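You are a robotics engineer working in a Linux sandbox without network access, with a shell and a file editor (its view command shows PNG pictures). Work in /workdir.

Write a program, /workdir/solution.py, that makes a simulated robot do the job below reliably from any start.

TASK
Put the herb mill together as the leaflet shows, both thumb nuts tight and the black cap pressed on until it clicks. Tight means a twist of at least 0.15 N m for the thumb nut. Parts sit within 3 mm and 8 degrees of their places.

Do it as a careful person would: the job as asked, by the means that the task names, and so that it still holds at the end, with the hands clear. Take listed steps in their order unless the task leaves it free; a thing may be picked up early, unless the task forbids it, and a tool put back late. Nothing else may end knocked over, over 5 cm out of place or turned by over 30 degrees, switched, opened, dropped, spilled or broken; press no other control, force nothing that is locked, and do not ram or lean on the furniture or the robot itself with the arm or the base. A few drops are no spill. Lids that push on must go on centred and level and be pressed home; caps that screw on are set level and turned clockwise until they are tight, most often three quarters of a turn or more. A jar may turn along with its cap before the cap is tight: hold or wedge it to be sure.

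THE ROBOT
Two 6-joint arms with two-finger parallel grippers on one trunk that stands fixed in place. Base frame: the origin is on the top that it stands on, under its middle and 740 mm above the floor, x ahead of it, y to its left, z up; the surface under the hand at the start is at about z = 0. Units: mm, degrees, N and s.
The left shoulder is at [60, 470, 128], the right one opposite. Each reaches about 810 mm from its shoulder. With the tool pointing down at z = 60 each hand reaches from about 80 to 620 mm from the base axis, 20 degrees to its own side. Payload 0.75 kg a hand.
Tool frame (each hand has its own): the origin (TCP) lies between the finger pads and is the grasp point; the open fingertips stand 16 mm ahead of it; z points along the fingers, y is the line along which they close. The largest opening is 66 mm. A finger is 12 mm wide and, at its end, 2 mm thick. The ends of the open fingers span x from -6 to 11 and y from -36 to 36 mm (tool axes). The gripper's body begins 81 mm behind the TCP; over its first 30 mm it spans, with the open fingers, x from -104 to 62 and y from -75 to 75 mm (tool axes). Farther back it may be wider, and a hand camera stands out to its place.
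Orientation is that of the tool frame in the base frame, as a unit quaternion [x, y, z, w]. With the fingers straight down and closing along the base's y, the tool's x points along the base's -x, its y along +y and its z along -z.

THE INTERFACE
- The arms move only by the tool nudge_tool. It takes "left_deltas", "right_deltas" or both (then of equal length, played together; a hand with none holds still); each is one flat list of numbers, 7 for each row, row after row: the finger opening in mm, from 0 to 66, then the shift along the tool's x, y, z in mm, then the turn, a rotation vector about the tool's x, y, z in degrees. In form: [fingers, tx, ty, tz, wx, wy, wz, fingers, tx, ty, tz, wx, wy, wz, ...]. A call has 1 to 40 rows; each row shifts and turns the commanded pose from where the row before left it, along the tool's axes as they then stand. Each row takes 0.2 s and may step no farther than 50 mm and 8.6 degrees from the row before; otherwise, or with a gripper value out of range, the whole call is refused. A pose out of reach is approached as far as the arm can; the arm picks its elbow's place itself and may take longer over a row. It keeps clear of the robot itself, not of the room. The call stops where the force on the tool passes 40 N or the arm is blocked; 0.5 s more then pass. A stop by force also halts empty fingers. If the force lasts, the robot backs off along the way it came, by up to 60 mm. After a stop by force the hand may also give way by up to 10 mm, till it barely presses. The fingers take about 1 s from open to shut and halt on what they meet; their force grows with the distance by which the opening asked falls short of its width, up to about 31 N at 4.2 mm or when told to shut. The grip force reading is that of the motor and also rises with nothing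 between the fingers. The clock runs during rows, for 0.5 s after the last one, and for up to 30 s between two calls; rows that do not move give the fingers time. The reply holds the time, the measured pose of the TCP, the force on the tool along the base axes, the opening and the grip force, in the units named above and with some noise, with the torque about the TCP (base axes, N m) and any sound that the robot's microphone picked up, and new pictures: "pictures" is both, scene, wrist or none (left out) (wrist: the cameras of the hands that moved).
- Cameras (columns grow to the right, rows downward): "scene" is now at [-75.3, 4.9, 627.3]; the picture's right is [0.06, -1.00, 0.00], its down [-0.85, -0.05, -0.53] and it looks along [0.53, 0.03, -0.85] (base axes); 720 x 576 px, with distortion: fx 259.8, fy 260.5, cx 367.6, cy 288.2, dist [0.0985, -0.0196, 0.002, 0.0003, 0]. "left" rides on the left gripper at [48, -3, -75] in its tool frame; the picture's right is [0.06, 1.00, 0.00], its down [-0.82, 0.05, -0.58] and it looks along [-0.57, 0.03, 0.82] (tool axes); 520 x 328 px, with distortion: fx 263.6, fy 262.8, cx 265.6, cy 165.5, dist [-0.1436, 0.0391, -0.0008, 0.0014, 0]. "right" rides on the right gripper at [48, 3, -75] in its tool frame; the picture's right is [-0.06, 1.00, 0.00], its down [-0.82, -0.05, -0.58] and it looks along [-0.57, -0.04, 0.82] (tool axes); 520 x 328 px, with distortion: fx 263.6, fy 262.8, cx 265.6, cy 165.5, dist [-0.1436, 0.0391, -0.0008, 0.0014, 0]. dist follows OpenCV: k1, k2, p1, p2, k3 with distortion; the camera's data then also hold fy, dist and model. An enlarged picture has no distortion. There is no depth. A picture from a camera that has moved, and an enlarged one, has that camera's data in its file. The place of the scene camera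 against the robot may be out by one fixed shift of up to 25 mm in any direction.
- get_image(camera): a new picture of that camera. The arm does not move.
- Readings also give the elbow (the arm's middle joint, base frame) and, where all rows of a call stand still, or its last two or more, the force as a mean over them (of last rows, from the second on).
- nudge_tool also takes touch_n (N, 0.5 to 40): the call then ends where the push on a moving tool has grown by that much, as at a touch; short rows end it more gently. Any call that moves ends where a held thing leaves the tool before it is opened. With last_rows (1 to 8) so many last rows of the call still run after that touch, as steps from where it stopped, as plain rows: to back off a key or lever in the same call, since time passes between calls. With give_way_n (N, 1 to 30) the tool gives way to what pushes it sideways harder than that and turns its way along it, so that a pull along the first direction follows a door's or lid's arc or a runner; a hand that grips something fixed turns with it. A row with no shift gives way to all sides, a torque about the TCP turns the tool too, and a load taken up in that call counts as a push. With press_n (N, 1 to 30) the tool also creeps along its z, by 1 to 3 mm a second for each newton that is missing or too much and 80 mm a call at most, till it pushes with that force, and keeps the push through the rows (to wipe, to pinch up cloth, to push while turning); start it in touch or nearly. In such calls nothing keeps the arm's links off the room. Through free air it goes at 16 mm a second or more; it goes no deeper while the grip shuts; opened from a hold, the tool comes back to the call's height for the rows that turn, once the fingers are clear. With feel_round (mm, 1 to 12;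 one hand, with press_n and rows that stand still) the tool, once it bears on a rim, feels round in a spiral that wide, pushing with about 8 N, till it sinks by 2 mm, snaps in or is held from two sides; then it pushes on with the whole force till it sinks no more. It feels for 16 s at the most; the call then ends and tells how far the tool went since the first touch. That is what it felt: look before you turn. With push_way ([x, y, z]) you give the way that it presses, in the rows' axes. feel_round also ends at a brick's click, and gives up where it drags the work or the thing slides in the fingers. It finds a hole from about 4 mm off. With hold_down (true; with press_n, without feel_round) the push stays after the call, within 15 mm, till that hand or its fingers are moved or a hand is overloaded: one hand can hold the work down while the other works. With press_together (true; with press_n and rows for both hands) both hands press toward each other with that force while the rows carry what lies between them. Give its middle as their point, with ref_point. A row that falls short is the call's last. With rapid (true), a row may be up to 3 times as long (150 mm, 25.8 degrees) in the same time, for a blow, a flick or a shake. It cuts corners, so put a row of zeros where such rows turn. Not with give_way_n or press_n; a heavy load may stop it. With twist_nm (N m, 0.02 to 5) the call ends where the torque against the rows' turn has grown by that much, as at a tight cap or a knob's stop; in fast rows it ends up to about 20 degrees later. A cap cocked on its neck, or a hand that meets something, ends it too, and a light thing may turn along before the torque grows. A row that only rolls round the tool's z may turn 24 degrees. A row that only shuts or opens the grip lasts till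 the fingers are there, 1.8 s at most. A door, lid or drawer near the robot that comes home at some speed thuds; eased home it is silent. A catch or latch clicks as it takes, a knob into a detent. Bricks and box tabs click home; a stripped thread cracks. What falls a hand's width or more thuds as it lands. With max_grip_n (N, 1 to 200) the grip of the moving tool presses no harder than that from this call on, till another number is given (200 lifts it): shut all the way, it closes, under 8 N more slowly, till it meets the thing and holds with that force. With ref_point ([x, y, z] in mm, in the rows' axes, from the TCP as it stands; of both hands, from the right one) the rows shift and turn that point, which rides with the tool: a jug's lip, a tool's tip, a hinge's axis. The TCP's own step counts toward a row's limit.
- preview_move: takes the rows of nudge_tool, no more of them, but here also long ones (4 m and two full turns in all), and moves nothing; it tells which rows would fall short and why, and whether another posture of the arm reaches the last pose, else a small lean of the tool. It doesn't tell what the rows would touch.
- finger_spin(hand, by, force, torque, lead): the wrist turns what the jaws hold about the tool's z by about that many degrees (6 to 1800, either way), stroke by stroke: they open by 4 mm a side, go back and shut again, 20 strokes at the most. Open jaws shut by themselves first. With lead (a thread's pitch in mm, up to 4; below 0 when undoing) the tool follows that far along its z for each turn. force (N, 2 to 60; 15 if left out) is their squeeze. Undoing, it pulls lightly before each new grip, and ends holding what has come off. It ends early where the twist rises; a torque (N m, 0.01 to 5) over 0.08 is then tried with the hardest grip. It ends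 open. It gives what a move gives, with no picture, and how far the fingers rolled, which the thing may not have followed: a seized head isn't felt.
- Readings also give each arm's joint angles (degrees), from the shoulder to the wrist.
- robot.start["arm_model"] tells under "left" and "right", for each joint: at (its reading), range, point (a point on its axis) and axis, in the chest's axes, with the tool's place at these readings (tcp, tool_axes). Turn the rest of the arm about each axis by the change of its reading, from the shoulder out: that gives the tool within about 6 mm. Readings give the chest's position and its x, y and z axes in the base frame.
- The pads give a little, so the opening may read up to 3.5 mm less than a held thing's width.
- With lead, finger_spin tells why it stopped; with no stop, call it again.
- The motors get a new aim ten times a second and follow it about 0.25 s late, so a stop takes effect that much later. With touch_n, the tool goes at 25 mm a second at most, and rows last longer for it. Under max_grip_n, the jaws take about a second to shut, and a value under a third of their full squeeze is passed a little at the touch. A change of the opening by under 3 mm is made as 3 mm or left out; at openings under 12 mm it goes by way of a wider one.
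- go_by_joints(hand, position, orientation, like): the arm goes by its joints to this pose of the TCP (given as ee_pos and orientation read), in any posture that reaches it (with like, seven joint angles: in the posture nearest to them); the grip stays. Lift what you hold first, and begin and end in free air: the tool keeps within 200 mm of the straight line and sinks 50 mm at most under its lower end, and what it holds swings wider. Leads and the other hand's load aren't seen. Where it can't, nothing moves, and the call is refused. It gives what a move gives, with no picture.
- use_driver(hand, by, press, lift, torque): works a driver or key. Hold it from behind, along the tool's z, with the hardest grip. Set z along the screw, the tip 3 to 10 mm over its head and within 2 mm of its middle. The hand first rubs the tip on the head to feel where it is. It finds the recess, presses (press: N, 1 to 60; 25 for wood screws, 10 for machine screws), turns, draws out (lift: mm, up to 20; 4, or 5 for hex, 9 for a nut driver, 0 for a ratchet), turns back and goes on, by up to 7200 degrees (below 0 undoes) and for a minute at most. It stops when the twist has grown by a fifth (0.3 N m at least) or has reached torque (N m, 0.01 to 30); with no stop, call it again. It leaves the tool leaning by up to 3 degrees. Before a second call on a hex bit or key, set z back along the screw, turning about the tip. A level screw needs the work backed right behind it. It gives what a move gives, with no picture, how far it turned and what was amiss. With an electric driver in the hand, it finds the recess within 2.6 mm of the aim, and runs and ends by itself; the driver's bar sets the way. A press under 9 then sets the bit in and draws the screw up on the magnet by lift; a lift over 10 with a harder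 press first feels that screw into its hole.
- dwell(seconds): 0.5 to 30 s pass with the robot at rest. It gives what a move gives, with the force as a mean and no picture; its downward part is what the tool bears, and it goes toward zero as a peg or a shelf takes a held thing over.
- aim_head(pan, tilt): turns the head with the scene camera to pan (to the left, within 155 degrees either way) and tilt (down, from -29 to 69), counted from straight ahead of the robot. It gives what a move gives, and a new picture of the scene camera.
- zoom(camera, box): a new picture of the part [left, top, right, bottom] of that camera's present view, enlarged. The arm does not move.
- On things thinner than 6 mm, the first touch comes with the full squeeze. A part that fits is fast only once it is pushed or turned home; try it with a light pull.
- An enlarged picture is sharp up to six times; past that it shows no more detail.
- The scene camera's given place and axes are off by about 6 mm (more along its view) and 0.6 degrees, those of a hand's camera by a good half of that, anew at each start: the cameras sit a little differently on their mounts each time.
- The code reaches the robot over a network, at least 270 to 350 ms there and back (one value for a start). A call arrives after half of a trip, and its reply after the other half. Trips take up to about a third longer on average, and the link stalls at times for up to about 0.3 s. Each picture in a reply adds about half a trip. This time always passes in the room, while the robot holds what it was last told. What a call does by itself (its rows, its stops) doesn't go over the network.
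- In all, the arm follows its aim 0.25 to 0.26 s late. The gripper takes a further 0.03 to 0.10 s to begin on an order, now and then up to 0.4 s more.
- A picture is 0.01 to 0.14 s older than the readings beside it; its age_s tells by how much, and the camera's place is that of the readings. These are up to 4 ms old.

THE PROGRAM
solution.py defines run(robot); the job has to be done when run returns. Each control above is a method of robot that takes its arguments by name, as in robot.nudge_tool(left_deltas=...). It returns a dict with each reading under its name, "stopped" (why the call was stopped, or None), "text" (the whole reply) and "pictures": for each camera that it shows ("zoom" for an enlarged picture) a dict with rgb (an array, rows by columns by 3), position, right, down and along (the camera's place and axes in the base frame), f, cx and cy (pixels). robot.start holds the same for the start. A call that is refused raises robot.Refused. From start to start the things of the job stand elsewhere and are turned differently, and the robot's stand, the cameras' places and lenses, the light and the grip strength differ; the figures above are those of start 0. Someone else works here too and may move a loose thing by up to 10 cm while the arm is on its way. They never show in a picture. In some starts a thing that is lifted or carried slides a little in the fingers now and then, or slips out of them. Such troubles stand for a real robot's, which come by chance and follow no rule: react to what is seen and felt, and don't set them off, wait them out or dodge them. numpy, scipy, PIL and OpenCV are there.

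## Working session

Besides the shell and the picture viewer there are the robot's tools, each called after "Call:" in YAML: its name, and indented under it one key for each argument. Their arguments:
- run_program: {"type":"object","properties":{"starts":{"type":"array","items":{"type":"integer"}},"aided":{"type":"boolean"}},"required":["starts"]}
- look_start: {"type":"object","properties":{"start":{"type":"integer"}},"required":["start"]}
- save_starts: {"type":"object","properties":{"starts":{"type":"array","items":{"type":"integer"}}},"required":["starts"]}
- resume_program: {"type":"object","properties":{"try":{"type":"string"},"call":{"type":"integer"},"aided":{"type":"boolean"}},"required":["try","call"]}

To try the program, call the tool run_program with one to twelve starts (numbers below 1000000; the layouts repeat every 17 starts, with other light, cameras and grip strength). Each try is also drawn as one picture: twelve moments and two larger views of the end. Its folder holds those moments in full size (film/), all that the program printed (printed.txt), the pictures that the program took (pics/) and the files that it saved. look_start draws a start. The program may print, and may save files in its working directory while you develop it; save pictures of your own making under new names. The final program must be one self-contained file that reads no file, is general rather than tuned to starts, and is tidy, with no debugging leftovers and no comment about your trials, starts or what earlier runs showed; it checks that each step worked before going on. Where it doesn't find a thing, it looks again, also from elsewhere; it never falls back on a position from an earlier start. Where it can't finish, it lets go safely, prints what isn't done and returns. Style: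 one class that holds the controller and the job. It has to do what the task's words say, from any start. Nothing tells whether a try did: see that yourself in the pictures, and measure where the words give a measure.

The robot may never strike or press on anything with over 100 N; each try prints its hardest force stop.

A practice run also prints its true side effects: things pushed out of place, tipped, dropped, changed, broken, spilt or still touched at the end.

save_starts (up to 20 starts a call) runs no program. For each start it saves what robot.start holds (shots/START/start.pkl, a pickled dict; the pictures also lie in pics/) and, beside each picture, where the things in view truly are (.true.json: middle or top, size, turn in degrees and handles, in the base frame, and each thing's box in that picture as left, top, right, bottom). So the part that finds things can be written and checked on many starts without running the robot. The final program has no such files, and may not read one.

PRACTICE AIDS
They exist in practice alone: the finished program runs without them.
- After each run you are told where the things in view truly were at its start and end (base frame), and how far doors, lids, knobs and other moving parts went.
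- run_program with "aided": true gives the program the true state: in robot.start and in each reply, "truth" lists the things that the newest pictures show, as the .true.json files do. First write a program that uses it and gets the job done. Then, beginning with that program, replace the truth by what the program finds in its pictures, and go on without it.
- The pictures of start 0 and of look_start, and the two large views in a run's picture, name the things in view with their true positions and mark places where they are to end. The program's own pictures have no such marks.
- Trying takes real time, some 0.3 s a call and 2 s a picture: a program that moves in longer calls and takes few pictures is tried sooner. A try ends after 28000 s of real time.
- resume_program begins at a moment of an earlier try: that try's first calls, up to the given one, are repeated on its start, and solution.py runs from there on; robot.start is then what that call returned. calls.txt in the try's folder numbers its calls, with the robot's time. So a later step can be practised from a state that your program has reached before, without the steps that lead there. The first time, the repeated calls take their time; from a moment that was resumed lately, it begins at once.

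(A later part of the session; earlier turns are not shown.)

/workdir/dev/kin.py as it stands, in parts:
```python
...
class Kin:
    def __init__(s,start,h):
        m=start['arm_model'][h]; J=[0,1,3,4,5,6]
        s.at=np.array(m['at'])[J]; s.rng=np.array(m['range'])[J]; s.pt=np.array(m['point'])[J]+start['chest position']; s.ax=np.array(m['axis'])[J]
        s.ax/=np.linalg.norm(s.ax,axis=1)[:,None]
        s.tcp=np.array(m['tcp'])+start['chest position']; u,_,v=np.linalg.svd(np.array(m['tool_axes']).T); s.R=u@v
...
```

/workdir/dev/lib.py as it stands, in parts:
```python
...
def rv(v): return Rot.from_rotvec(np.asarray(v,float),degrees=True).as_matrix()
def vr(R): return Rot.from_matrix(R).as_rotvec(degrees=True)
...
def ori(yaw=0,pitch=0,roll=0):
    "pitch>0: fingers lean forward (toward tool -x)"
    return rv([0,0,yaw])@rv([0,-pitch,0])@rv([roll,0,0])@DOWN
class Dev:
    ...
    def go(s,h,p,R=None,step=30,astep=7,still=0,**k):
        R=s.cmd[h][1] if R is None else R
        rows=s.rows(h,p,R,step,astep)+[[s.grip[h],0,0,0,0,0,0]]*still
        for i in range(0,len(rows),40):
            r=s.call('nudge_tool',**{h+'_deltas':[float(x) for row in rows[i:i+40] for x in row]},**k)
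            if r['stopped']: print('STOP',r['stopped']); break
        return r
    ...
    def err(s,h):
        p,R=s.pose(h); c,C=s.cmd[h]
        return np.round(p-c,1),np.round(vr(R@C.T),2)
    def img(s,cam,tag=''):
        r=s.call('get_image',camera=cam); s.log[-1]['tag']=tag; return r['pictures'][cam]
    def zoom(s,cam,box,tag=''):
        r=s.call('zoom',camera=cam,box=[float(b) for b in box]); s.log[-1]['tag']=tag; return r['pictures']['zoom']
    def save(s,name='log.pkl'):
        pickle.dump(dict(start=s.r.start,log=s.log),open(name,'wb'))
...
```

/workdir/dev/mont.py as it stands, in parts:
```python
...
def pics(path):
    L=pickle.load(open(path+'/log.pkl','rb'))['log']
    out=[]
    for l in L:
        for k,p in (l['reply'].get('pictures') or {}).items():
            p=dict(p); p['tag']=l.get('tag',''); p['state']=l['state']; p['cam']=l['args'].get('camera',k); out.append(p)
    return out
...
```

View /workdir/m.png

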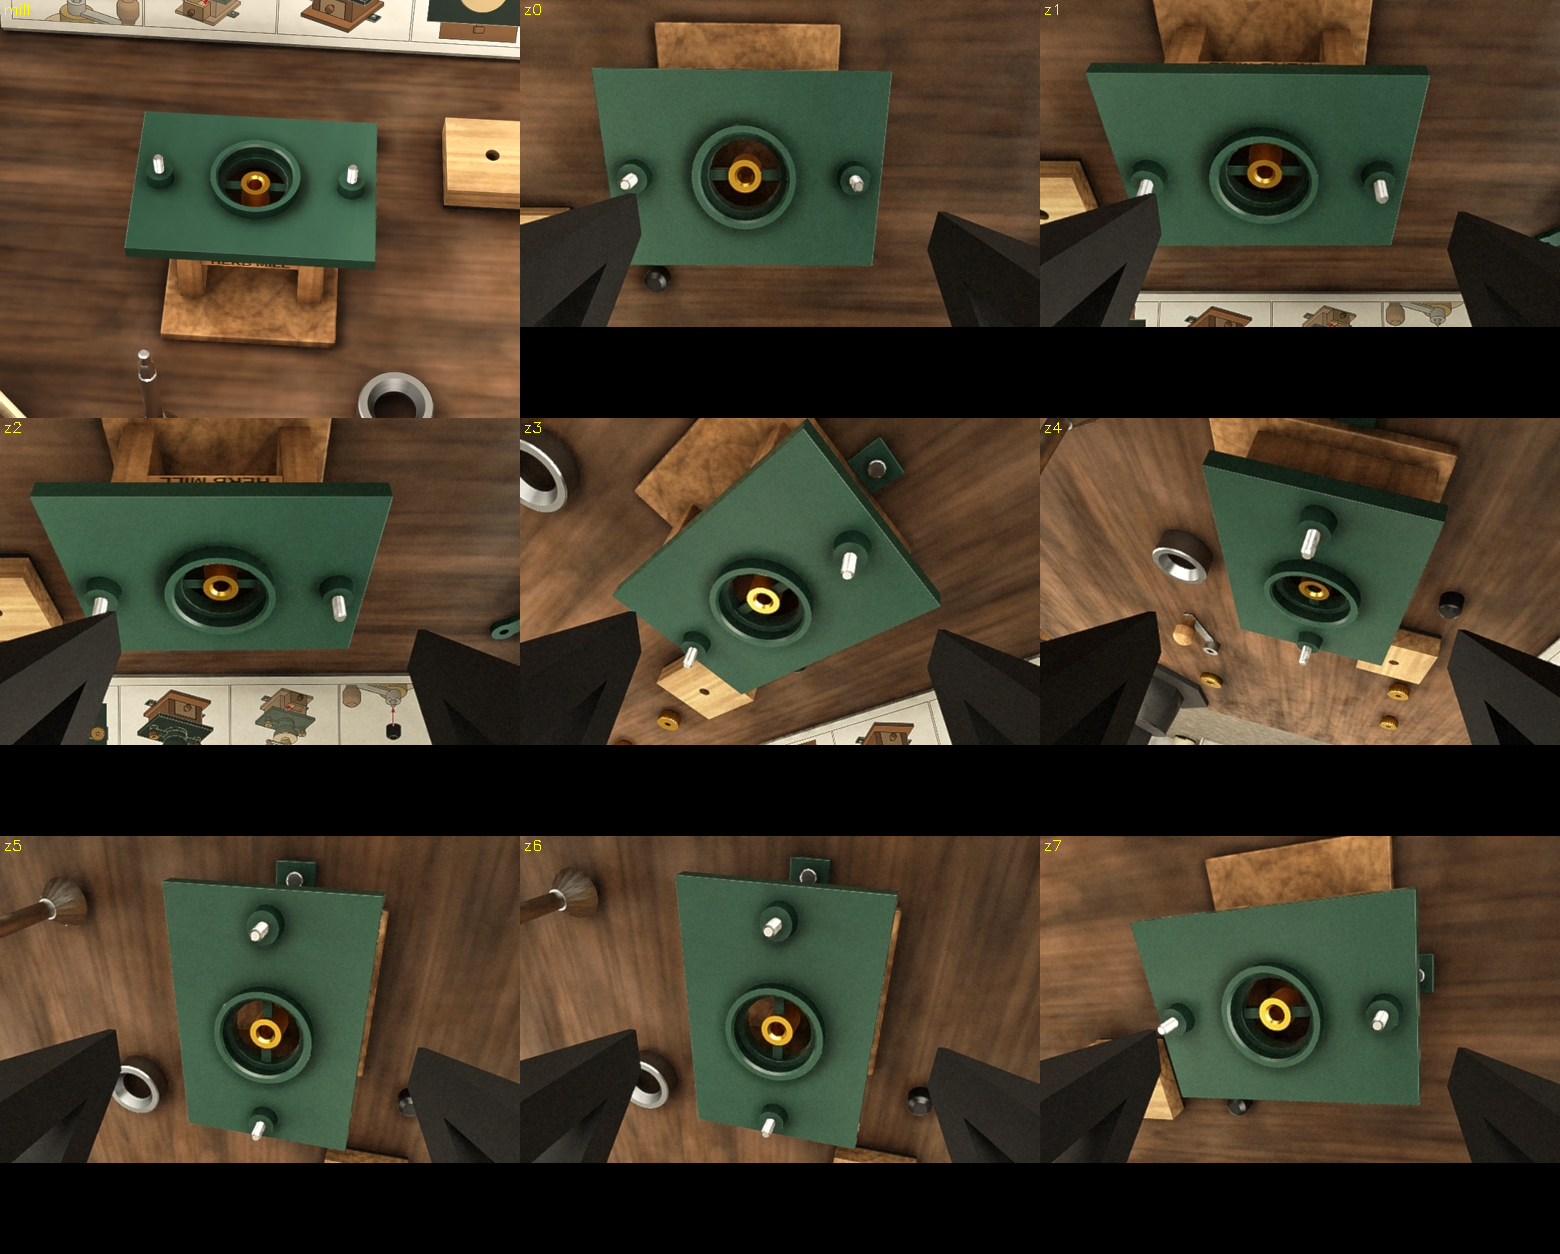

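```bash
cd /workdir; cat > dev/core.py <<'E'
import numpy as np, cv2
from types import SimpleNamespace as Record
from scipy.spatial.transform import Rotation
UP=np.array([0.,0,1])
def turn(v):
    return cv2.Rodrigues(np.radians(np.asarray(v,float)))[0]
def rotvec(R):
    return Rotation.from_matrix(R[:3,:3]).as_rotvec(degrees=True)
def frame(p=(0,0,0),R=None):
    T=np.eye(4); T[:3,3]=p
    if R is not None: T[:3,:3]=R
    return T
def inverse(T):
    return frame(-T[:3,:3].T@T[:3,3],T[:3,:3].T)
def carry(T,P): return np.asarray(P,float)@T[:3,:3].T+T[:3,3]
def unit(v): return v/(np.linalg.norm(v,axis=-1,keepdims=True)+1e-12)
def shifted(T,x):
    "world-axes shift x[:3], turn x[3:] about own origin"
    return frame(T[:3,3]+x[:3],turn(x[3:6])@T[:3,:3])
def lathe(profile,at=(0,0),sides=40,phase=0):
    a=np.radians(phase+np.arange(sides)*360/sides)
    return np.array([np.c_[at[0]+r*np.cos(a),at[1]+r*np.sin(a),np.full(sides,z)] for r,z in profile])
def rect(x0,x1,y0,y1,z): return [(x0,y0,z),(x1,y0,z),(x1,y1,z),(x0,y1,z)]
def prism(outline,z0,z1):
    o=np.asarray(outline,float); m=np.tile(o.mean(0),(len(o),1))
    return np.array([np.c_[p,np.full(len(o),z)] for p,z in((m,z0),(o,z0),(o,z1),(m,z1))])
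def block(x0,x1,y0,y1,z0,z1): return prism([(x0,y0),(x1,y0),(x1,y1),(x0,y1)],z0,z1)
def solid(lofts,spacing=1.5,counts=None):
    faces,normals,E=[],[],[]
    for li,rings in enumerate(lofts):
        rings=np.asarray(rings,float); nxt=np.roll(rings,-1,1)
        quad=np.stack([rings[:-1],nxt[:-1],nxt[1:],rings[1:]],2)
        n=unit(np.cross(quad[:,:,2]-quad[:,:,0],quad[:,:,3]-quad[:,:,1]))
        faces.append(quad.reshape(-1,4,3)); normals.append(n.reshape(-1,3))
        below=np.concatenate([n[-1:] if np.allclose(rings[0],rings[-1]) else -n[:1],n[:-1]])
        E.append(np.stack([rings[:-1],nxt[:-1],below,n],2).reshape(-1,4,3))
        E.append(np.stack([rings[:-1],rings[1:],np.roll(n,1,1),n],2).reshape(-1,4,3))
    E=np.concatenate(E); L=np.linalg.norm(E[:,1]-E[:,0],axis=1)
    if counts is None: counts=np.where((L>1e-6)&(np.sum(E[:,2]*E[:,3],1)<0.99999),np.maximum(1,np.round(L/spacing)),0).astype(int)
    i=np.repeat(np.arange(len(E)),counts); t=(np.arange(len(i))-np.repeat(np.cumsum(counts)-counts,counts)+.5)/counts[i]
    e=E[i]
    return Record(faces=np.concatenate(faces),normals=np.concatenate(normals),points=e[:,0]+(e[:,1]-e[:,0])*t[:,None],
        along=unit(e[:,1]-e[:,0]),n1=e[:,2],n2=e[:,3],crease=np.sum(e[:,2]*e[:,3],1)<np.cos(np.radians(28)),length=L[i]/counts[i],counts=counts)
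def hidden(shape,eye,P,slack=0.25):
    front=np.sum((eye-shape.faces[:,0])*shape.normals,1)>0
    F=(shape.faces[front]-eye).astype(np.float32); n=shape.normals[front].astype(np.float32); D=(P-eye).astype(np.float32)
    hit=D@n.T-np.sum(F[:,0]*n,1)<-slack
    for k in range(4): hit&=D@np.cross(F[:,k],F[:,(k+1)%4]).T<=1e-3
    return hit.any(1)
def make_view(pic):
    R=np.array([pic['right'],pic['down'],pic['along']],float).T; u,_,v=np.linalg.svd(R)
    rgb=pic['rgb']
    return Record(rgb=rgb,tone=np.log(cv2.GaussianBlur(rgb.astype(np.float32),(0,0),0.9)+25),T=frame(pic['position'],u@v),f=np.array([pic['f'],pic.get('fy',pic['f'])]),
        c=np.array([pic['cx'],pic['cy']]),dist=np.array(pic['dist'],float) if 'dist' in pic else None,size=np.array(rgb.shape[1::-1]))
HALF=0.0
def project(view,P):
    n=P[...,:2]/np.maximum(P[...,2:],1.0)
    if view.dist is not None:
        k1,k2,p1,p2=view.dist[:4]; x,y=n[...,0],n[...,1]; r=np.minimum(x*x+y*y,2.5); s=1+k1*r+k2*r*r
        n=np.stack([x*s+2*p1*x*y+p2*(r+2*x*x),y*s+p1*(r+2*y*y)+2*p2*x*y],-1)
    return n*view.f+view.c-HALF
def outline(view,cam,shape,T,others=(),margin=3):
    "indices of the shape's edge points that the camera sees"
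    eye=carry(inverse(T),cam[:3,3]); d=eye-shape.points
    a,b=np.sum(d*shape.n1,1)>0,np.sum(d*shape.n2,1)>0
    i=np.flatnonzero((a!=b)|(shape.crease&a))
    Pc=carry(inverse(cam)@T,shape.points[i]); uv=project(view,Pc)
    i=i[(Pc[:,2]>15)&np.all((uv>margin)&(uv<view.size-1-margin),1)]
    i=i[~hidden(shape,eye,shape.points[i])]
    for s,S in others:
        i=i[~hidden(s,carry(inverse(S),cam[:3,3]),carry(inverse(S)@T,shape.points[i]))]
    return i
def sample(img,uv):
    uv=uv.astype(np.float32)
    return cv2.remap(img,uv[...,0],uv[...,1],cv2.INTER_LINEAR,borderMode=cv2.BORDER_REPLICATE)
def edge_search(view,M,P,D,reach):
    uv=project(view,carry(M,P)); t=project(view,carry(M,P+D*0.5))-uv; fore=np.linalg.norm(t,axis=1)*2; t=unit(t); n=np.c_[-t[:,1],t[:,0]]
    s=np.arange(-reach-2,reach+3.)
    prof=sum(sample(view.tone,uv[:,None]+s[:,None]*n[:,None]+k*t[:,None]) for k in(-1.5,0,1.5))/3
    g=np.linalg.norm(prof[:,2:]-prof[:,:-2],axis=2)/2
    lo,mid,hi=g[:,:-2],g[:,1:-1],g[:,2:]
    peak=(mid>lo)&(mid>=hi)
    off=s[2:-2]+np.clip(0.5*(lo-hi)/np.minimum(lo-2*mid+hi,-1e-9),-.5,.5)
    strength=np.where(peak,np.clip((mid-0.012)/0.05,0,1),0)
    return uv,n,off,strength,fore
def draw(view,cam,items,scale=1,col=(255,0,255)):
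    im=cv2.resize(view.rgb,None,fx=scale,fy=scale,interpolation=cv2.INTER_CUBIC)
    for k,(s,T) in enumerate(items):
        i=outline(view,cam,s,T,items[:k]+items[k+1:])
        for u,v in (project(view,carry(inverse(cam)@T,s.points[i]))+.5)*scale-.5:
            im[int(round(v)),int(round(u))]=col
    return im
E
cat > dev/ba0.py <<'E'
from core import *
from mont import *
from scipy.optimize import least_squares
np.set_printoptions(precision=2,suppress=True,linewidth=160)
P={p['tag']:make_view(p) for p in pics('/workdir/runs/003_start0')}
k=720/520
# montage coordinates: FL FR BR BL (front = near robot, L = +y), stud tops L R, bush centre, base front L R
obs={'mill':((0,0),{'FL':(125,247),'FR':(376,260),'BR':(377,124),'BL':(146,111),'SL':(158,158),'SR':(352,169),'B':(255,183),'bL':(161,334),'bR':(336,342),'fL':(125,255)}),
'z0':((520,0),{'FL':(891,72),'FR':(593,68),'BL':(873,265),'SL':(858,185),'SR':(625,183),'B':(744,176),'bL':(840,25),'bR':(655,22)}),
'z2':((0,418),{'FL':(392,497),'FR':(31,495),'BL':(347,648),'SL':(340,617),'B':(221,587),'fL':(390,483)}),
'z3':((520,418),{'FL':(805,428),'FR':(613,597),'BL':(940,604),'BR':(745,693),'SL':(848,573),'SR':(689,662),'B':(763,599),'bR':(635,492)}),
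'z4':((1040,418),{'FL':(1203,465),'BL':(1444,521),'FR':(1241,631),'SL':(1308,553),'SR':(1303,660),'B':(1314,590)}),
'z5':((0,836),{'FL':(163,881),'BL':(384,897),'FR':(189,1122),'BR':(346,1149),'SL':(256,935),'SR':(257,1134),'B':(265,1033)}),
'z7':((1040,836),{'FL':(1415,889),'FR':(1131,922),'BL':(1419,1104),'BR':(1183,1097),'SL':(1380,1023),'SR':(1164,1028),'B':(1275,1014),'bR':(1205,859)})}
def pts(g):
    cx,cy,a,b,h,s,hs,hb,bx,by,t=g
    return {k:np.array(v)+[cx,cy,0] for k,v in dict(FL=(-a,b,h),FR=(-a,-b,h),BL=(a,b,h),BR=(a,-b,h),SL=(0,s,hs),SR=(0,-s,hs),B=(0,0,hb),bL=(-bx,by,8),bR=(-bx,-by,8),fL=(-a,b,h-t)).items()}
def res(x):
    X=pts(x[:11]); r=[]
    for i,(n,(o,ob)) in enumerate(obs.items()):
        d=x[11+6*i:17+6*i]; T=inverse(shifted(P[n].T,d))
        for a,uv in ob.items(): r+=list(project(P[n],carry(T,X[a]))-(np.array(uv)-o)*k)
        r+=list(d/([3,3,3,.4,.4,.4] if n=='mill' else [15,15,15,5,5,5]))
    return r
s=least_squares(res,np.r_[350,20,55,75,80,60,100,80,80,55,8,np.zeros(42)]); print(s.x[:11],s.cost); print(s.x[11:].reshape(-1,6))
E
cd dev; python3 ba0.py
```

```text
[346.59  45.93  53.    73.86  65.93  58.23  83.64  62.45  84.64  54.38   8.1 ] 2869.7838322072143
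[[ -2.1    2.83   4.52  -0.02   0.64   0.16]
 [ 13.57  -0.33 -78.43  -5.13   8.14  -3.63]
 [ 46.65  28.15 -51.15  -7.58   8.27 -10.85]
 [ 13.26 -23.28 -53.44   1.24   7.22  -9.77]
 [  3.86 -39.67 -28.84   7.01   9.11 -15.37]
 [-33.43 -16.39 -53.39   9.47   4.99  -9.87]
 [  8.66 -19.18 -60.32  -4.53   5.42  -7.16]]
```

```bash
cd /workdir/dev; sed -i 's/(np.array(uv)-o)\*k)/(np.array(uv)-o)*P[n].size[0]\/520)/' ba0.py; echo "print([(n,P[n].size,P[n].f,P[n].c) for n in ('mill','z0','v0')])" >> ba0.py; python3 ba0.py
```

```text
[351.79  34.68  52.98  74.7   67.32  59.03  86.6   67.4   76.88  54.95   8.73] 29.541015630596366
[[-0.68 -2.04 -0.82 -0.51 -0.06 -0.01]
 [ 3.98  8.83  0.18 -0.07  1.04 -2.74]
 [ 2.62  6.86 -2.88  1.73  0.47 -1.59]
 [ 0.99  8.77 -1.93  0.71 -0.74 -2.33]
 [ 2.76  8.42 -0.86 -0.65 -1.42 -1.91]
 [ 4.33 13.07 -1.23 -0.99  0.21 -2.61]
 [ 2.44  5.05  1.36  0.57  0.17 -2.25]]
[('mill', array([720, 579]), array([1567.4, 1567.4]), array([381.4, 410. ])), ('z0', array([520, 327]), array([468.2, 468.2]), array([262.1, 281.5])), ('v0', array([520, 328]), array([263.6, 262.8]), array([265.6, 165.5]))]
```

```bash
cd /workdir; cat > dev/arm.py <<'E'
from core import *
L6=199.7; UA=np.array([59.55,300.]); FA=300.
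R0=np.array([[0,0,1.],[0,1,0],[-1,0,0]])
SH={'left':np.array([60,470,128.]),'right':np.array([60,-470,128.])}; SG={'left':-1,'right':1}
LIM=np.array([[-170,170],[-98,66],[10,172],[-165,165],[-100,120],[-168,168.]])
def fk(h,q,full=False):
    s=SG[h]; R=np.eye(3); p=SH[h].copy(); P=[];A=[]
    for ax,a,link in (((0,0,s),q[0],(0,0,0)),((0,1,0),q[1],(59.55,0,300)),((0,1,0),q[2]-90,(200,0,0)),((s,0,0),q[3],(100,0,0)),((0,1,0),q[4],(104.7,0,0)),((s,0,0),q[5],(95,0,0))):
        P.append(p); A.append(R@ax); R=R@turn(np.array(ax)*a); p=p+R@link
    T=frame(p,R@R0)
    return (T,np.array(P),np.array(A)) if full else T
def ik(h,T):
    s=SG[h]; w=T[:3,3]-L6*T[:3,2]-SH[h]; az=np.degrees(np.arctan2(w[1],w[0])); r=np.hypot(w[0],w[1]); d=np.linalg.norm(w); a=np.linalg.norm(UA)
    c=(a*a+d*d-FA*FA)/(2*a*d)
    if abs(c)>1: return None
    up=np.arctan2(w[2],r)+np.arccos(c); q2=np.degrees(np.arctan2(UA[1],UA[0])-up)
    pitch=-np.degrees(np.arctan2(w[2]-a*np.sin(up),r-a*np.cos(up)))
    M=(turn([0,0,az])@turn([0,pitch,0])).T@T[:3,:3]@R0.T
    q4,q5,q6=np.degrees([np.arctan2(M[1,0],-M[2,0]),np.arccos(np.clip(M[0,0],-1,1)),np.arctan2(M[0,1],M[0,2])])
    return np.array([s*az,q2,pitch-q2+90,s*q4,q5,s*q6])
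def ok(h,T):
    q=ik(h,T); return q is not None and np.all(q>LIM[:,0]) and np.all(q<LIM[:,1]) and abs(q[3])<100 and q[4]>15
def joints(st,h): return np.array(st[h+'_joint angles'])[[0,1,3,4,5,6]]
def readpose(st,h): return frame(st[h+'_ee_pos'],Rotation.from_quat(st[h+'_orientation']).as_matrix())
if __name__=='__main__':
    for h in SH:
        q=np.array([30,10,70,20,80,-40.]); print(ik(h,fk(h,q)))
    import pickle
    for s in range(5):
        st=pickle.load(open(f'/workdir/shots/{s}/start.pkl','rb'))
        for h in SH:
            T=readpose(st,h); v=make_view(st['pictures'][h]); C=inverse(T)@v.T
            print(h,np.round(ik(h,T)-joints(st,h),2),np.round(C[:3,3],1),np.round(C[:3,2],3),v.f,v.c)
E
cd dev; python3 arm.py; cd ..
cat > solution.py <<'E'
import sys; sys.path.insert(0,'/workdir/dev')
from lib import *
from arm import *
def run(robot):
    d=Dev(robot); t0=time.time(); rng=np.random.default_rng(1)
    home={'left':[300,400,250],'right':[300,-400,250]}
    for h in home: d.go(h,home[h],ori(0))
    d.img('scene'); d.zoom('scene',[304,220,424,316],'mill')
    M=np.array([352,30,55.])
    corners=M+np.array([[x,y,z] for x in(-80,58) for y in(-80,80) for z in(-55,20)])
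    for h in home:
        v0=make_view(robot.start['pictures'][h]); mount=inverse(readpose(robot.start,h))@v0.T
        n=0; first=None
        while n<24:
            p=np.array([rng.uniform(100,480),rng.uniform(-50,480)*(1 if h=='left' else -1),rng.uniform(165,300)])
            az=np.degrees(np.arctan2(*(M-p)[1::-1]))
            R=ori(az+rng.uniform(-35,35),rng.uniform(-5,50),rng.uniform(-12,12)); T=frame(p,R)
            if n in(8,16): T=first; p=T[:3,3]; R=T[:3,:3]
            if not ok(h,T): continue
            uv=project(v0,carry(inverse(T@mount),corners))
            if uv.min()<5 or uv[:,0].max()>515 or uv[:,1].max()>215: continue
            p0,R0_=d.cmd[h]; w=vr(R0_.T@R)
            if not all(ok(h,frame(p0+(p-p0)*t,R0_@rv(w*t))) for t in np.linspace(0,1,12)):
                if n in(8,16): d.go(h,home[h],ori(0))
                continue
            if first is None: first=T
            r=d.go(h,p,R,still=2); print(h,n,np.round(p),d.err(h),r[h+'_joint angles'],r[h+'_contact_force'],'reach' in r['text'])
            lo,hi=uv.min(0)-12,uv.max(0)+12; c=(lo+hi)/2; w=min(520,max(hi[0]-lo[0],(hi[1]-lo[1])*520/328)); s=np.array([w,w*328/520])/2
            c=np.clip(c,s,np.array([520,328])-s)
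            d.zoom(h,[*(c-s),*(c+s)],f'{h[0]}{n}'); n+=1
        d.go(h,home[h],ori(0))
    print('real',time.time()-t0)
    d.save()
E
```

```text
[ 30.  10.  70.  20.  80. -40.]
[ 30.  10.  70.  20.  80. -40.]
left [ 0.02  0.01 -0.02 -0.05 -0.04  0.09] [ 48.3  -2.9 -75. ] [-0.574  0.033  0.818] [263.6 262.8] [265.6 165.5]
right [ 0.02 -0.07  0.02  0.02 -0.05  0.07] [ 47.2   2.9 -73.7] [-0.574 -0.035  0.818] [263.6 262.8] [265.6 165.5]
left [ 0.01 -0.04  0.09  0.02 -0.02  0.03] [ 48.5  -3.1 -74.7] [-0.575  0.034  0.818] [263.6 262.8] [265.6 165.5]
right [ 0.02  0.05  0.03  0.   -0.07  0.17] [ 47.6   3.5 -73.5] [-0.574 -0.034  0.818] [263.6 262.8] [265.6 165.5]
left [-0.02  0.01 -0.05 -0.02 -0.06 -0.05] [ 48.1  -2.5 -74.7] [-0.575  0.037  0.817] [263.6 262.8] [265.6 165.5]
right [ 0.06  0.   -0.04 -0.06  0.05  0.03] [ 47.5   2.2 -73.8] [-0.576 -0.032  0.817] [263.6 262.8] [265.6 165.5]
left [-0.04  0.05 -0.18 -0.    0.14  0.11] [ 48.4  -2.6 -74.4] [-0.575  0.034  0.818] [263.6 262.8] [265.6 165.5]
right [ 0.03 -0.01  0.01 -0.03  0.02  0.08] [ 47.5   2.4 -73.7] [-0.574 -0.032  0.818] [263.6 262.8] [265.6 165.5]
left [ 0.01 -0.07  0.08 -0.   -0.09  0.01] [ 47.9  -3.1 -74.5] [-0.574  0.035  0.818] [263.6 262.8] [265.6 165.5]
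right [ 0.06 -0.01  0.06 -0.09 -0.09  0.01] [ 48.5   3.4 -73.8] [-0.574 -0.035  0.818] [263.6 262.8] [265.6 165.5]
```

Call:
run_program:
  starts: [0,2]

```text
start 0: the program ran to its end; ended at 172 s after 102 calls; force stops 1, the hardest at 49 N; side effects: none; picture: runs/004_start0/film.png
truly, at the start (base frame, mm): mill box middle [183.0, 183.0, 19.0], turned 138.0 degrees; burr spindle middle [199.0, 79.0, 58.0], turned 59.0 degrees; burr ring middle [225.0, -64.0, 10.0], turned 167.0 degrees; mill hopper middle [428.0, 297.0, 24.0], turned 131.0 degrees; hopper lid middle [269.0, 396.0, 8.0], turned 68.0 degrees; setting collar middle [192.0, -374.0, 5.0], turned 9.0 degrees; crank handle middle [208.0, -218.0, 17.0], turned 106.0 degrees; thumb nut middle [453.0, -339.0, 7.0], turned -11.0 degrees; thumb nut middle [442.0, -225.0, 7.0], turned -4.0 degrees; spindle cap middle [443.0, -42.0, 8.0], turned 48.0 degrees; spindle rest middle [420.0, -130.0, 11.0], turned -90.0 degrees; leaflet middle [627.0, 25.0, 133.0], turned -91.0 degrees
truly, at the end (base frame, mm): mill box middle [183.0, 183.0, 19.0], turned 138.0 degrees; burr spindle middle [199.0, 79.0, 58.0], turned 59.0 degrees; burr ring middle [225.0, -64.0, 10.0], turned 167.0 degrees; mill hopper middle [430.0, 232.0, 33.0], turned 123.0 degrees; hopper lid middle [269.0, 396.0, 8.0], turned 68.0 degrees; setting collar middle [192.0, -374.0, 5.0], turned 9.0 degrees; crank handle middle [208.0, -218.0, 17.0], turned 106.0 degrees; thumb nut middle [453.0, -339.0, 7.0], turned -11.0 degrees; thumb nut middle [442.0, -225.0, 7.0], turned -4.0 degrees; spindle cap middle [443.0, -42.0, 8.0], turned 48.0 degrees; spindle rest middle [420.0, -130.0, 11.0], turned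 -90.0 degrees
ight 8 [ 209. -460.  201.] (array([ 43.6, -12.6,   2.7]), array([ 0.8 , -0.05,  3.95])) [-34.3, -14.0, 0.0, 123.4, 33.7, 106.8, -130.7] [0.9, 0.1, 2.2] False
right 9 [ 427. -438.  291.] (array([41.3,  0.8, -2.1]), array([1.5 , 0.79, 4.06])) [-8.0, 9.6, 0.0, 70.0, 26.9, 100.4, -110.1] [-5.8, 0.7, -3.9] False
right 10 [ 183. -268.  237.] (array([ 32.2, -16.2,   3.7]), array([0.85, 0.07, 4.13])) [34.5, -37.7, 0.0, 125.1, 20.1, 71.9, -30.9] [2.6, 0.6, 2.2] False
right 11 [ 183. -214.  178.] (array([ 28. , -15.2,   7.7]), array([ 0.71, -0.  ,  3.78])) [42.2, -34.8, 0.0, 138.5, 32.3, 46.6, -38.2] [0.7, -0.2, 1.8] False
right 12 [ 266. -378.  197.] (array([33.3, -6.1,  0.4]), array([1.44, 0.84, 3.95])) [-7.2, -18.7, 0.0, 122.8, 35.4, 85.6, -117.1] [-2.7, 1.2, -1.8] False
right 13 [ 340. -384.  291.] (array([33.8, -3.7, -1.1]), array([1.05, 0.8 , 4.43])) [-9.4, -11.9, 0.0, 100.9, 41.4, 90.8, -80.0] [-3.9, 1.3, -2.8] False
right 14 [ 193. -106.  294.] (array([ 18.6, -18.2,   4.6]), array([ 0.11, -0.01,  4.04])) [67.0, -3.2, 0.0, 81.1, -1.1, 90.1, 31.4] [-1.5, -3.8, -3.9] False
right 15 [ 151. -206.  213.] (array([ 25.7, -17.7,   4. ]), array([ 0.39, -0.09,  3.95])) [65.2, -34.9, 0.0, 127.9, -0.7, 58.4, 8.0] [1.1, 2.5, 2.5] False
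right 16 [ 209. -460.  201.] (array([40.5, -8.9, -0.3]), array([1.61, 0.66, 3.78])) [-34.2, -14.1, 0.0, 124.5, 34.1, 106.7, -130.6] [-2.1, 3.1, -2.2] False
right 17 [ 275. -315.  281.] (array([ 28.8, -11.6,  -0.5]), array([0.91, 0.65, 4.5 ])) [6.8, -22.9, 0.0, 109.8, 34.8, 86.3, -69.2] [-2.1, -1.6, -2.7] False
right 18 [ 404. -126.  211.] (array([18.7, -3.1,  0.5]), array([0.31, 0.81, 4.26])) [40.1, 13.8, 0.0, 77.8, 8.1, 68.6, -45.3] [-4.0, -4.0, -2.2] False
right 19 [ 306. -281.  244.] (array([31.9, -6.5,  0.7]), array([0.57, 0.49, 4.08])) [20.1, -19.0, 0.0, 111.7, 24.0, 68.3, -42.3] [2.8, 1.5, 1.9] False
right 20 [ 370. -412.  202.] (array([35.8, -1.2, -1.4]), array([1.13, 0.93, 3.65])) [-14.5, 4.0, 0.0, 103.3, 45.1, 91.1, -123.9] [-4.4, 1.9, -1.5] False
right 21 [ 271. -440.  175.] (array([41.9, -6.8,  1.3]), array([1.11, 0.  , 4.79])) [-30.5, -15.9, 0.0, 131.5, 48.3, 84.4, -109.7] [3.2, -1.7, 0.2] False
right 22 [ 156. -466.  201.] (array([ 43.7, -16.7,   1.4]), array([1.76, 0.27, 3.95])) [-51.9, -27.5, 0.0, 133.9, 32.6, 108.6, -146.1] [3.1, -1.0, 0.8] False
right 23 [ 104. -123.  291.] (array([ 22. , -38.5,  -0.8]), array([ 0.84, -1.14,  5.47])) [76.6, -20.0, 0.0, 100.8, 2.2, 80.0, 17.7] [-0.8, -2.7, -2.6] True
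real 208.91222047805786

start 2: the program ran to its end; ended at 170 s after 102 calls; force stops 3, the hardest at 45 N; side effects: none; picture: runs/004_start2/film.png
truly, at the start (base frame, mm): mill box middle [350.0, 251.0, 19.0], turned -70.0 degrees; burr spindle middle [343.0, 167.0, 58.0], turned -142.0 degrees; burr ring middle [359.0, -283.0, 10.0], turned -108.0 degrees; mill hopper middle [559.0, 344.0, 24.0], turned 126.0 degrees; hopper lid middle [239.0, 402.0, 8.0], turned 176.0 degrees; setting collar middle [261.0, -264.0, 5.0], turned -103.0 degrees; crank handle middle [417.0, -465.0, 17.0], turned 43.0 degrees; thumb nut middle [403.0, -392.0, 7.0], turned -158.0 degrees; thumb nut middle [184.0, -57.0, 7.0], turned 16.0 degrees; spindle cap middle [226.0, -25.0, 8.0], turned -159.0 degrees; spindle rest middle [420.0, -130.0, 11.0], turned -90.0 degrees; leaflet middle [600.0, 7.0, 133.0], turned -80.0 degrees
truly, at the end (base frame, mm): mill box middle [350.0, 251.0, 19.0], turned -70.0 degrees; burr spindle middle [343.0, 167.0, 58.0], turned -142.0 degrees; burr ring middle [359.0, -283.0, 10.0], turned -108.0 degrees; mill hopper middle [564.0, 341.0, 24.0], turned 127.0 degrees; hopper lid middle [239.0, 402.0, 8.0], turned 176.0 degrees; setting collar middle [261.0, -264.0, 5.0], turned -103.0 degrees; crank handle middle [417.0, -465.0, 17.0], turned 43.0 degrees; thumb nut middle [403.0, -392.0, 7.0], turned -158.0 degrees; thumb nut middle [184.0, -57.0, 7.0], turned 16.0 degrees; spindle cap middle [226.0, -25.0, 8.0], turned -159.0 degrees; spindle rest middle [420.0, -130.0, 11.0], turned -90.0 degrees
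.0, -18.3, 71.0, 48.7] [0.5, -2.4, -1.0] False
right 9 [ 412. -129.  258.] (array([  45.4, -113.2,  -20.5]), array([  0.09,   8.11, -10.99])) [23.7, 17.2, 0.0, 66.3, 14.3, 92.9, -53.9] [-6.1, -1.9, -2.0] False
right 10 [ 427. -438.  291.] (array([  -6.7, -111.7,  -20. ]), array([  0.63,   7.94, -10.96])) [-24.8, 6.0, 0.0, 77.7, 23.7, 103.7, -111.1] [-3.6, 2.6, -2.5] False
right 11 [ 183. -268.  237.] (array([ 27. , -70. ,  13.9]), array([  0.49,   7.14, -10.74])) [19.7, -42.9, 0.0, 125.1, 21.8, 82.9, -26.1] [2.3, 0.1, 1.7] False
right 12 [ 183. -214.  178.] (array([ 30.3, -69.8,  13.8]), array([  0.17,   6.99, -11.56])) [31.3, -43.7, 0.0, 140.8, 29.0, 55.7, -25.9] [-1.1, -1.3, 2.4] False
right 13 [ 266. -378.  197.] (array([ -4.3, -79.7,   1. ]), array([  1.1 ,   7.97, -10.76])) [-27.2, -23.5, 0.0, 126.4, 31.4, 94.7, -116.7] [-2.0, 1.8, -2.2] False
right 14 [ 340. -384.  291.] (array([  6.5, -97. , -10.7]), array([  0.6 ,   7.71, -10.87])) [-27.8, -14.6, 0.0, 104.2, 38.6, 97.1, -78.8] [-2.7, 1.1, -2.5] False
right 15 [ 193. -106.  294.] (array([ 64.5, -76.3,   7.5]), array([ -0.22,   7.41, -10.86])) [53.0, -5.9, 0.0, 83.1, 4.6, 94.9, 33.8] [-2.1, -3.1, -3.1] False
right 16 [ 140. -159.  184.] (array([ 41.7, -62.1,  18.5]), array([ -0.4 ,   7.41, -11.12])) [76.2, -24.0, 0.0, 121.1, -18.0, 71.5, 48.5] [1.5, 3.1, 0.4] False
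right 17 [ 275. -315.  281.] (array([ 18. , -85.3,  -0.7]), array([  0.64,   8.12, -10.82])) [-10.5, -26.1, 0.0, 111.7, 34.0, 94.8, -66.1] [-1.6, 1.1, -1.7] False
right 18 [ 404. -126.  211.] (array([  44.1, -115.9,  -18.3]), array([ -0.1 ,   7.98, -11.17])) [25.8, 8.5, 0.0, 87.8, 11.1, 70.2, -44.0] [-3.4, -2.5, -1.4] False
right 19 [ 306. -281.  244.] (array([ 21.3, -91.6,  -5.5]), array([  0.12,   7.81, -10.7 ])) [3.8, -23.9, 0.0, 115.7, 24.2, 76.5, -40.3] [3.0, 1.3, 1.0] False
right 20 [ 370. -412.  202.] (array([-12.6, -98.4, -12.2]), array([  1.16,   8.13, -10.75])) [-33.2, 0.3, 0.0, 109.9, 40.6, 95.9, -123.6] [-2.5, 2.8, -1.2] False
right 21 [ 271. -440.  175.] (array([-14.4, -79.6,   3.8]), array([  1.01,   7.11, -10.27])) [-53.6, -20.5, 0.0, 133.3, 40.3, 93.7, -108.1] [2.2, -1.8, -0.1] False
right 22 [ 156. -466.  201.] (array([ 39.6, -54.4,  -3.6]), array([  4.76,  14.02, -22.53])) [-65.0, -25.9, 0.0, 133.5, 32.0, 107.3, -127.4] [1.1, 0.4, -2.0] True
right 23 [ 104. -123.  291.] (array([196.1, -76.9,  11.2]), array([  3.15,  13.62, -22.59])) [38.6, -7.1, 0.0, 86.5, 17.9, 88.9, 11.6] [-2.5, -2.1, -2.5] False
real 207.8304796218872
```

```bash
cd /workdir; ls runs
```

```text
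001_start0
003_start0
004_start0
004_start2
```

```bash
cd /workdir; for s in 0 2; do grep -n -A1 -B1 STOP runs/004_start$s/printed.txt | cut -c1-250; grep True runs/004_start$s/printed.txt | cut -c1-200; done; cd dev; python3 -c "
import pickle
for s in (0,2):
  L=pickle.load(open(f'/workdir/runs/004_start{s}/log.pkl','rb'))['log']
  for l in L:
    t=l['reply']['text']
    if l['reply']['stopped'] or 'reach' in t: print(s,l['state']['clock'],[x for x in t.split('\n') if not x.startswith(('left_','right_','chest','head','clock'))])
"
```

```text
1:STOP stopped in row 5 (left hand): the arm was blocked (upper arm on something outside); the commanded pose is now the measured one
2-left 0 [115. 230. 227.] (array([134.1, 124.6,  12.4]), array([ 8.14, 23.22, 48.76])) [31.3, -31.9, 0.0, 117.6, 0.0, 85.6, 13.4] [0.6, 1.5, -2.1] False
3:STOP stopped in row 8 (left hand): the arm was blocked (hand on something outside); the commanded pose is now the measured one
4-left 1 [414. 419. 254.] (array([-140.1,   82.6,  -16.5]), array([20.15, 14.62, 74.1 ])) [-27.9, -23.5, 0.0, 114.6, 21.3, 97.9, -66.1] [1.1, 0.7, 1.5] False
--
8-left 5 [292. 366. 205.] (array([-19.6,  12.6, -36. ]), array([20.72, 14.53, 74.4 ])) [27.6, -23.5, 0.0, 124.8, -5.2, 78.3, 40.2] [1.3, -0.5, 1.5] False
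9:STOP stopped in row 5 (left hand): the arm was blocked (upper arm on something outside); the commanded pose is now the measured one
10-left 6 [176. 474. 267.] (array([  56.5, -132.3,  -65.4]), array([22.39, 18.64, 84.8 ])) [42.2, -27.4, 0.0, 121.5, -6.0, 85.8, 48.9] [1.4, -0.4, 0.0] False
11:STOP stopped in row 10 (left hand): the arm was blocked; the commanded pose is now the measured one
12-left 7 [427. 338. 246.] (array([ -96.8,  180.2, -103.6]), array([26.52, 17.74, 90.52])) [-22.3, -12.2, 0.0, 121.7, 17.5, 73.9, -51.7] [3.0, 0.7, 0.6] False
--
15-left 10 [182. 170. 228.] (array([ 292.5,  134.5, -200.4]), array([28.41, 16.73, 91.97])) [25.6, 39.6, 0.0, 71.8, -8.4, 89.5, 104.3] [-13.8, 8.6, 10.9] False
16:STOP stopped in row 3 (left hand): the force on the tool passed its limit at 49 N (the readings are from after the stop); the commanded pose is now the measured one
17-left 11 [150. 155. 211.] (array([ 328. ,  142.4, -182.2]), array([26.28, 19.29, 91.31])) [27.1, 43.7, 0.0, 65.2, -10.7, 96.1, 109.9] [4.5, -2.8, 6.2] False
left 14 [239. -19. 251.] (array([ 341.5,  391.4, -227.4]), array([28.07, 17.86, 76.62])) [11.0, 70.5, 0.0, 12.0, -1.1, 118.2, 81.5] [-9.0, -0.3, 11.0] True
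right 2 [ 152. -175.  237.] (array([ 23.1, -20.9,   3.5]), array([0.35, 0.05, 4.26])) [76.3, -27.8, 0.0, 118.6, -15.1, 65.2, 34.2] [1.1, -0.9, -1.1] True
right 23 [ 104. -123.  291.] (array([ 22. , -38.5,  -0.8]), array([ 0.84, -1.14,  5.47])) [76.6, -20.0, 0.0, 100.8, 2.2, 80.0, 17.7] [-0.8, -2.7, -2.6] True
1:STOP stopped in row 5 (left hand): the arm was blocked (upper arm on something outside); the commanded pose is now the measured one
2-left 0 [115. 230. 227.] (array([137.4, 129.4,  12.6]), array([ 8.23, 24.17, 50.67])) [29.4, -31.3, 0.0, 117.1, 0.5, 86.2, 13.4] [0.0, 0.6, -1.9] False
3:STOP stopped in row 8 (left hand): the arm was blocked (hand on something outside); the commanded pose is now the measured one
4-left 1 [414. 419. 254.] (array([-143.4,   82.5,  -14.6]), array([20.76, 15.32, 75.67])) [-27.9, -24.2, 0.0, 114.6, 21.0, 98.3, -64.1] [1.3, 0.7, 0.9] False
--
9-left 6 [292. 366. 205.] (array([-19.1,  11.8, -32. ]), array([20.83, 14.94, 76.12])) [27.7, -23.1, 0.0, 123.7, -5.2, 79.5, 41.9] [0.6, 1.1, 1.3] False
10:STOP stopped in row 5 (left hand): the arm was blocked (upper arm on something outside); the commanded pose is now the measured one
11-left 7 [176. 474. 267.] (array([  60.9, -129.4,  -61.3]), array([23.22, 19.74, 88.1 ])) [40.7, -26.2, 0.0, 119.8, -5.8, 87.6, 50.6] [0.7, -1.6, 1.9] False
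12-left 8 [115. 230. 227.] (array([ 314.1,   54.1, -175.1]), array([23.82, 20.2 , 87.23])) [34.0, 25.4, 0.0, 91.0, -15.8, 76.5, 55.3] [-3.6, 2.2, 0.6] False
13:STOP stopped in row 12 (left hand): the arm was blocked; the commanded pose is now the measured one
14-left 9 [427. 338. 246.] (array([ -65.2,  197.8, -133.3]), array([28.51, 17.91, 94.58])) [-21.8, -4.2, 0.0, 118.9, 16.0, 67.7, -48.3] [1.9, 1.5, -0.3] False
15-left 10 [463. 372. 256.] (array([-128.2,  194.1, -112.6]), array([28.57, 17.89, 94.76])) [-22.5, -21.5, 0.0, 130.2, 5.6, 53.6, -18.2] [3.4, 2.6, 0.7] False
16:STOP stopped in row 12 (left hand): the force on the tool passed its limit at 40 N (the readings are from after the stop); the commanded pose is now the measured one
17-left 11 [182. 170. 228.] (array([ 292.9,  217.2, -199.1]), array([27.38, 12.76, 81.05])) [18.1, 31.1, 0.0, 86.5, -14.8, 78.2, 88.9] [2.5, -0.2, -0.5] False
18:STOP stopped in row 4 (left hand): the force on the tool passed its limit at 41 N (the readings are from after the stop); the commanded pose is now the measured one
19-left 12 [150. 155. 211.] (array([ 323.8,  224.7, -179.7]), array([27.72, 12.37, 83.16])) [21.7, 34.2, 0.0, 83.0, -20.4, 84.2, 100.6] [-1.5, -0.6, 5.0] False
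--
26-left 19 [166. 207. 216.] (array([ 203.7,  231.1, -127.4]), array([28.96, 10.23, 71.72])) [18.1, 0.7, 0.0, 119.6, -21.3, 66.5, 59.4] [-3.8, 0.5, -0.2] False
27:STOP stopped in row 11 (left hand): the force on the tool passed its limit at 45 N (the readings are from after the stop); the commanded pose is now the measured one
28-left 20 [363. 392. 213.] (array([-71.3, 219.9, -39.7]), array([23.54, 14.26, 67.45])) [-16.6, -30.9, 0.0, 134.4, -24.8, 56.1, -1.3] [-0.5, -0.6, -0.5] False
left 15 [239. -19. 251.] (array([ 362.6,  464.5, -233.9]), array([29.54, 11.3 , 71.11])) [5.8, 69.7, 0.0, 14.7, -9.4, 112.8, 68.0] [2.1, -0.1, -0.4] True
right 0 [ 140. -159.  184.] (array([ 42.7, -60.7,  18.4]), array([  0.22,   7.41, -11.09])) [76.1, -24.0, 0.0, 121.3, -18.1, 70.7, 48.6] [1.5, -0.8, 0.7] True
right 22 [ 156. -466.  201.] (array([ 39.6, -54.4,  -3.6]), array([  4.76,  14.02, -22.53])) [-65.0, -25.9, 0.0, 133.5, 32.0, 107.3, -127.4] [1.1, 0.4, -2.0] True
0 8.5 ["left joints allow a turn about the tool's z of: [180.0, -160.0]", 'the left upper arm leant on something, up to 43 N', 'hardest press of base, trunk or arm so far: 40 N', 'stops so far: 1', 'stopped in row 5 (left hand): the arm was blocked (upper arm on something outside); the commanded pose is now the measured one']
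0 11.4 ["left joints allow a turn about the tool's z of: [110.0, -240.0]", 'the left wrist leant on something, up to 31 N', 'hardest press of base, trunk or arm so far: 40 N', 'stops so far: 2', 'stopped in row 8 (left hand): the arm was blocked (hand on something outside); the commanded pose is now the measured one']
0 28.5 ["left joints allow a turn about the tool's z of: [220.0, -120.0]", 'the left upper arm leant on something, up to 28 N', 'hardest press of base, trunk or arm so far: 40 N', 'stops so far: 3', 'stopped in row 5 (left hand): the arm was blocked (upper arm on something outside); the commanded pose is now the measured one']
0 31.8 ["left joints allow a turn about the tool's z of: [120.0, -220.0]", 'the left forearm leant on something, up to 30 N', 'hardest press of base, trunk or arm so far: 40 N', 'stops so far: 4', 'stopped in row 10 (left hand): the arm was blocked; the commanded pose is now the measured one']
0 46.5 ["left joints allow a turn about the tool's z of: [280.0, -60.0]", 'hardest press of base, trunk or arm so far: 40 N', 'stops so far: 5, the hardest at 49 N', 'stopped in row 3 (left hand): the force on the tool passed its limit at 49 N (the readings are from after the stop); the commanded pose is now the measured one']
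0 55.8 ['left hand out of reach, approached as far as the arm can: row 7 (row 7: joint 2 at its end (1 is at the shoulder); short by 9.0 mm and 2.0 degrees)', "left joints allow a turn about the tool's z of: [250.0, -90.0]", 'hardest press of base, trunk or arm so far: 40 N', 'stops so far: 5, the hardest at 49 N']
0 100.7 ["right hand out of reach, approached as far as the arm can: row 10 (row 10: the arm would meet the robot's body; short by 26.0 mm and 4.0 degrees)", "right joints allow a turn about the tool's z of: [140.0, -210.0]", 'hardest press of base, trunk or arm so far: 40 N', 'stops so far: 5, the hardest at 49 N']
0 168.5 ["right hand out of reach, approached as far as the arm can: row 12 (row 12: the arm would meet the robot's body; short by 13.0 mm and 2.0 degrees)", "right joints allow a turn about the tool's z of: [150.0, 0.0]", 'hardest press of base, trunk or arm so far: 40 N', 'stops so far: 5, the hardest at 49 N']
2 8.0 ["left joints allow a turn about the tool's z of: [180.0, -160.0]", 'the left upper arm leant on something, up to 53 N', 'hardest press of base, trunk or arm so far: 47 N', 'stops so far: 1', 'stopped in row 5 (left hand): the arm was blocked (upper arm on something outside); the commanded pose is now the measured one']
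2 10.8 ["left joints allow a turn about the tool's z of: [110.0, -230.0]", 'the left wrist leant on something, up to 55 N', 'hardest press of base, trunk or arm so far: 47 N', 'stops so far: 2', 'stopped in row 8 (left hand): the arm was blocked (hand on something outside); the commanded pose is now the measured one']
2 31.0 ["left joints allow a turn about the tool's z of: [220.0, -120.0]", 'the left upper arm leant on something, up to 51 N', 'hardest press of base, trunk or arm so far: 50 N', 'stops so far: 3', 'stopped in row 5 (left hand): the arm was blocked (upper arm on something outside); the commanded pose is now the measured one']
2 38.3 ["left joints allow a turn about the tool's z of: [120.0, -220.0]", 'the left forearm leant on something, up to 36 N', 'hardest press of base, trunk or arm so far: 50 N', 'stops so far: 4', 'stopped in row 12 (left hand): the arm was blocked; the commanded pose is now the measured one']
2 44.7 ["left joints allow a turn about the tool's z of: [260.0, -80.0]", 'hardest press of base, trunk or arm so far: 50 N', 'stops so far: 5, the hardest at 40 N', 'stopped in row 12 (left hand): the force on the tool passed its limit at 40 N (the readings are from after the stop); the commanded pose is now the measured one']
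2 46.8 ["left joints allow a turn about the tool's z of: [270.0, -70.0]", 'hardest press of base, trunk or arm so far: 50 N', 'stops so far: 6, the hardest at 41 N', 'stopped in row 4 (left hand): the force on the tool passed its limit at 41 N (the readings are from after the stop); the commanded pose is now the measured one']
2 56.5 ['left hand out of reach, approached as far as the arm can: row 8 (row 8: joint 2 at its end (1 is at the shoulder); short by 30.0 mm and 6.0 degrees)', "left joints allow a turn about the tool's z of: [240.0, -100.0]", 'hardest press of base, trunk or arm so far: 50 N', 'stops so far: 6, the hardest at 41 N']
2 74.0 ["left joints allow a turn about the tool's z of: [170.0, -170.0]", 'hardest press of base, trunk or arm so far: 50 N', 'stops so far: 7, the hardest at 45 N', 'stopped in row 11 (left hand): the force on the tool passed its limit at 45 N (the readings are from after the stop); the commanded pose is now the measured one']
2 89.6 ["right hand out of reach, approached as far as the arm can: row 8 (row 8: the arm would meet the robot's body; short by 17.0 mm and 3.0 degrees)", "right joints allow a turn about the tool's z of: [120.0, -220.0]", 'hardest press of base, trunk or arm so far: 50 N', 'stops so far: 7, the hardest at 45 N']
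2 162.2 ["right hand out of reach, approached as far as the arm can: row 3 (row 3: the arm would meet the robot's body; short by 9.0 mm and 2.0 degrees)", "right joints allow a turn about the tool's z of: [300.0, -40.0]", 'hardest press of base, trunk or arm so far: 50 N', 'stops so far: 7, the hardest at 45 N']
```

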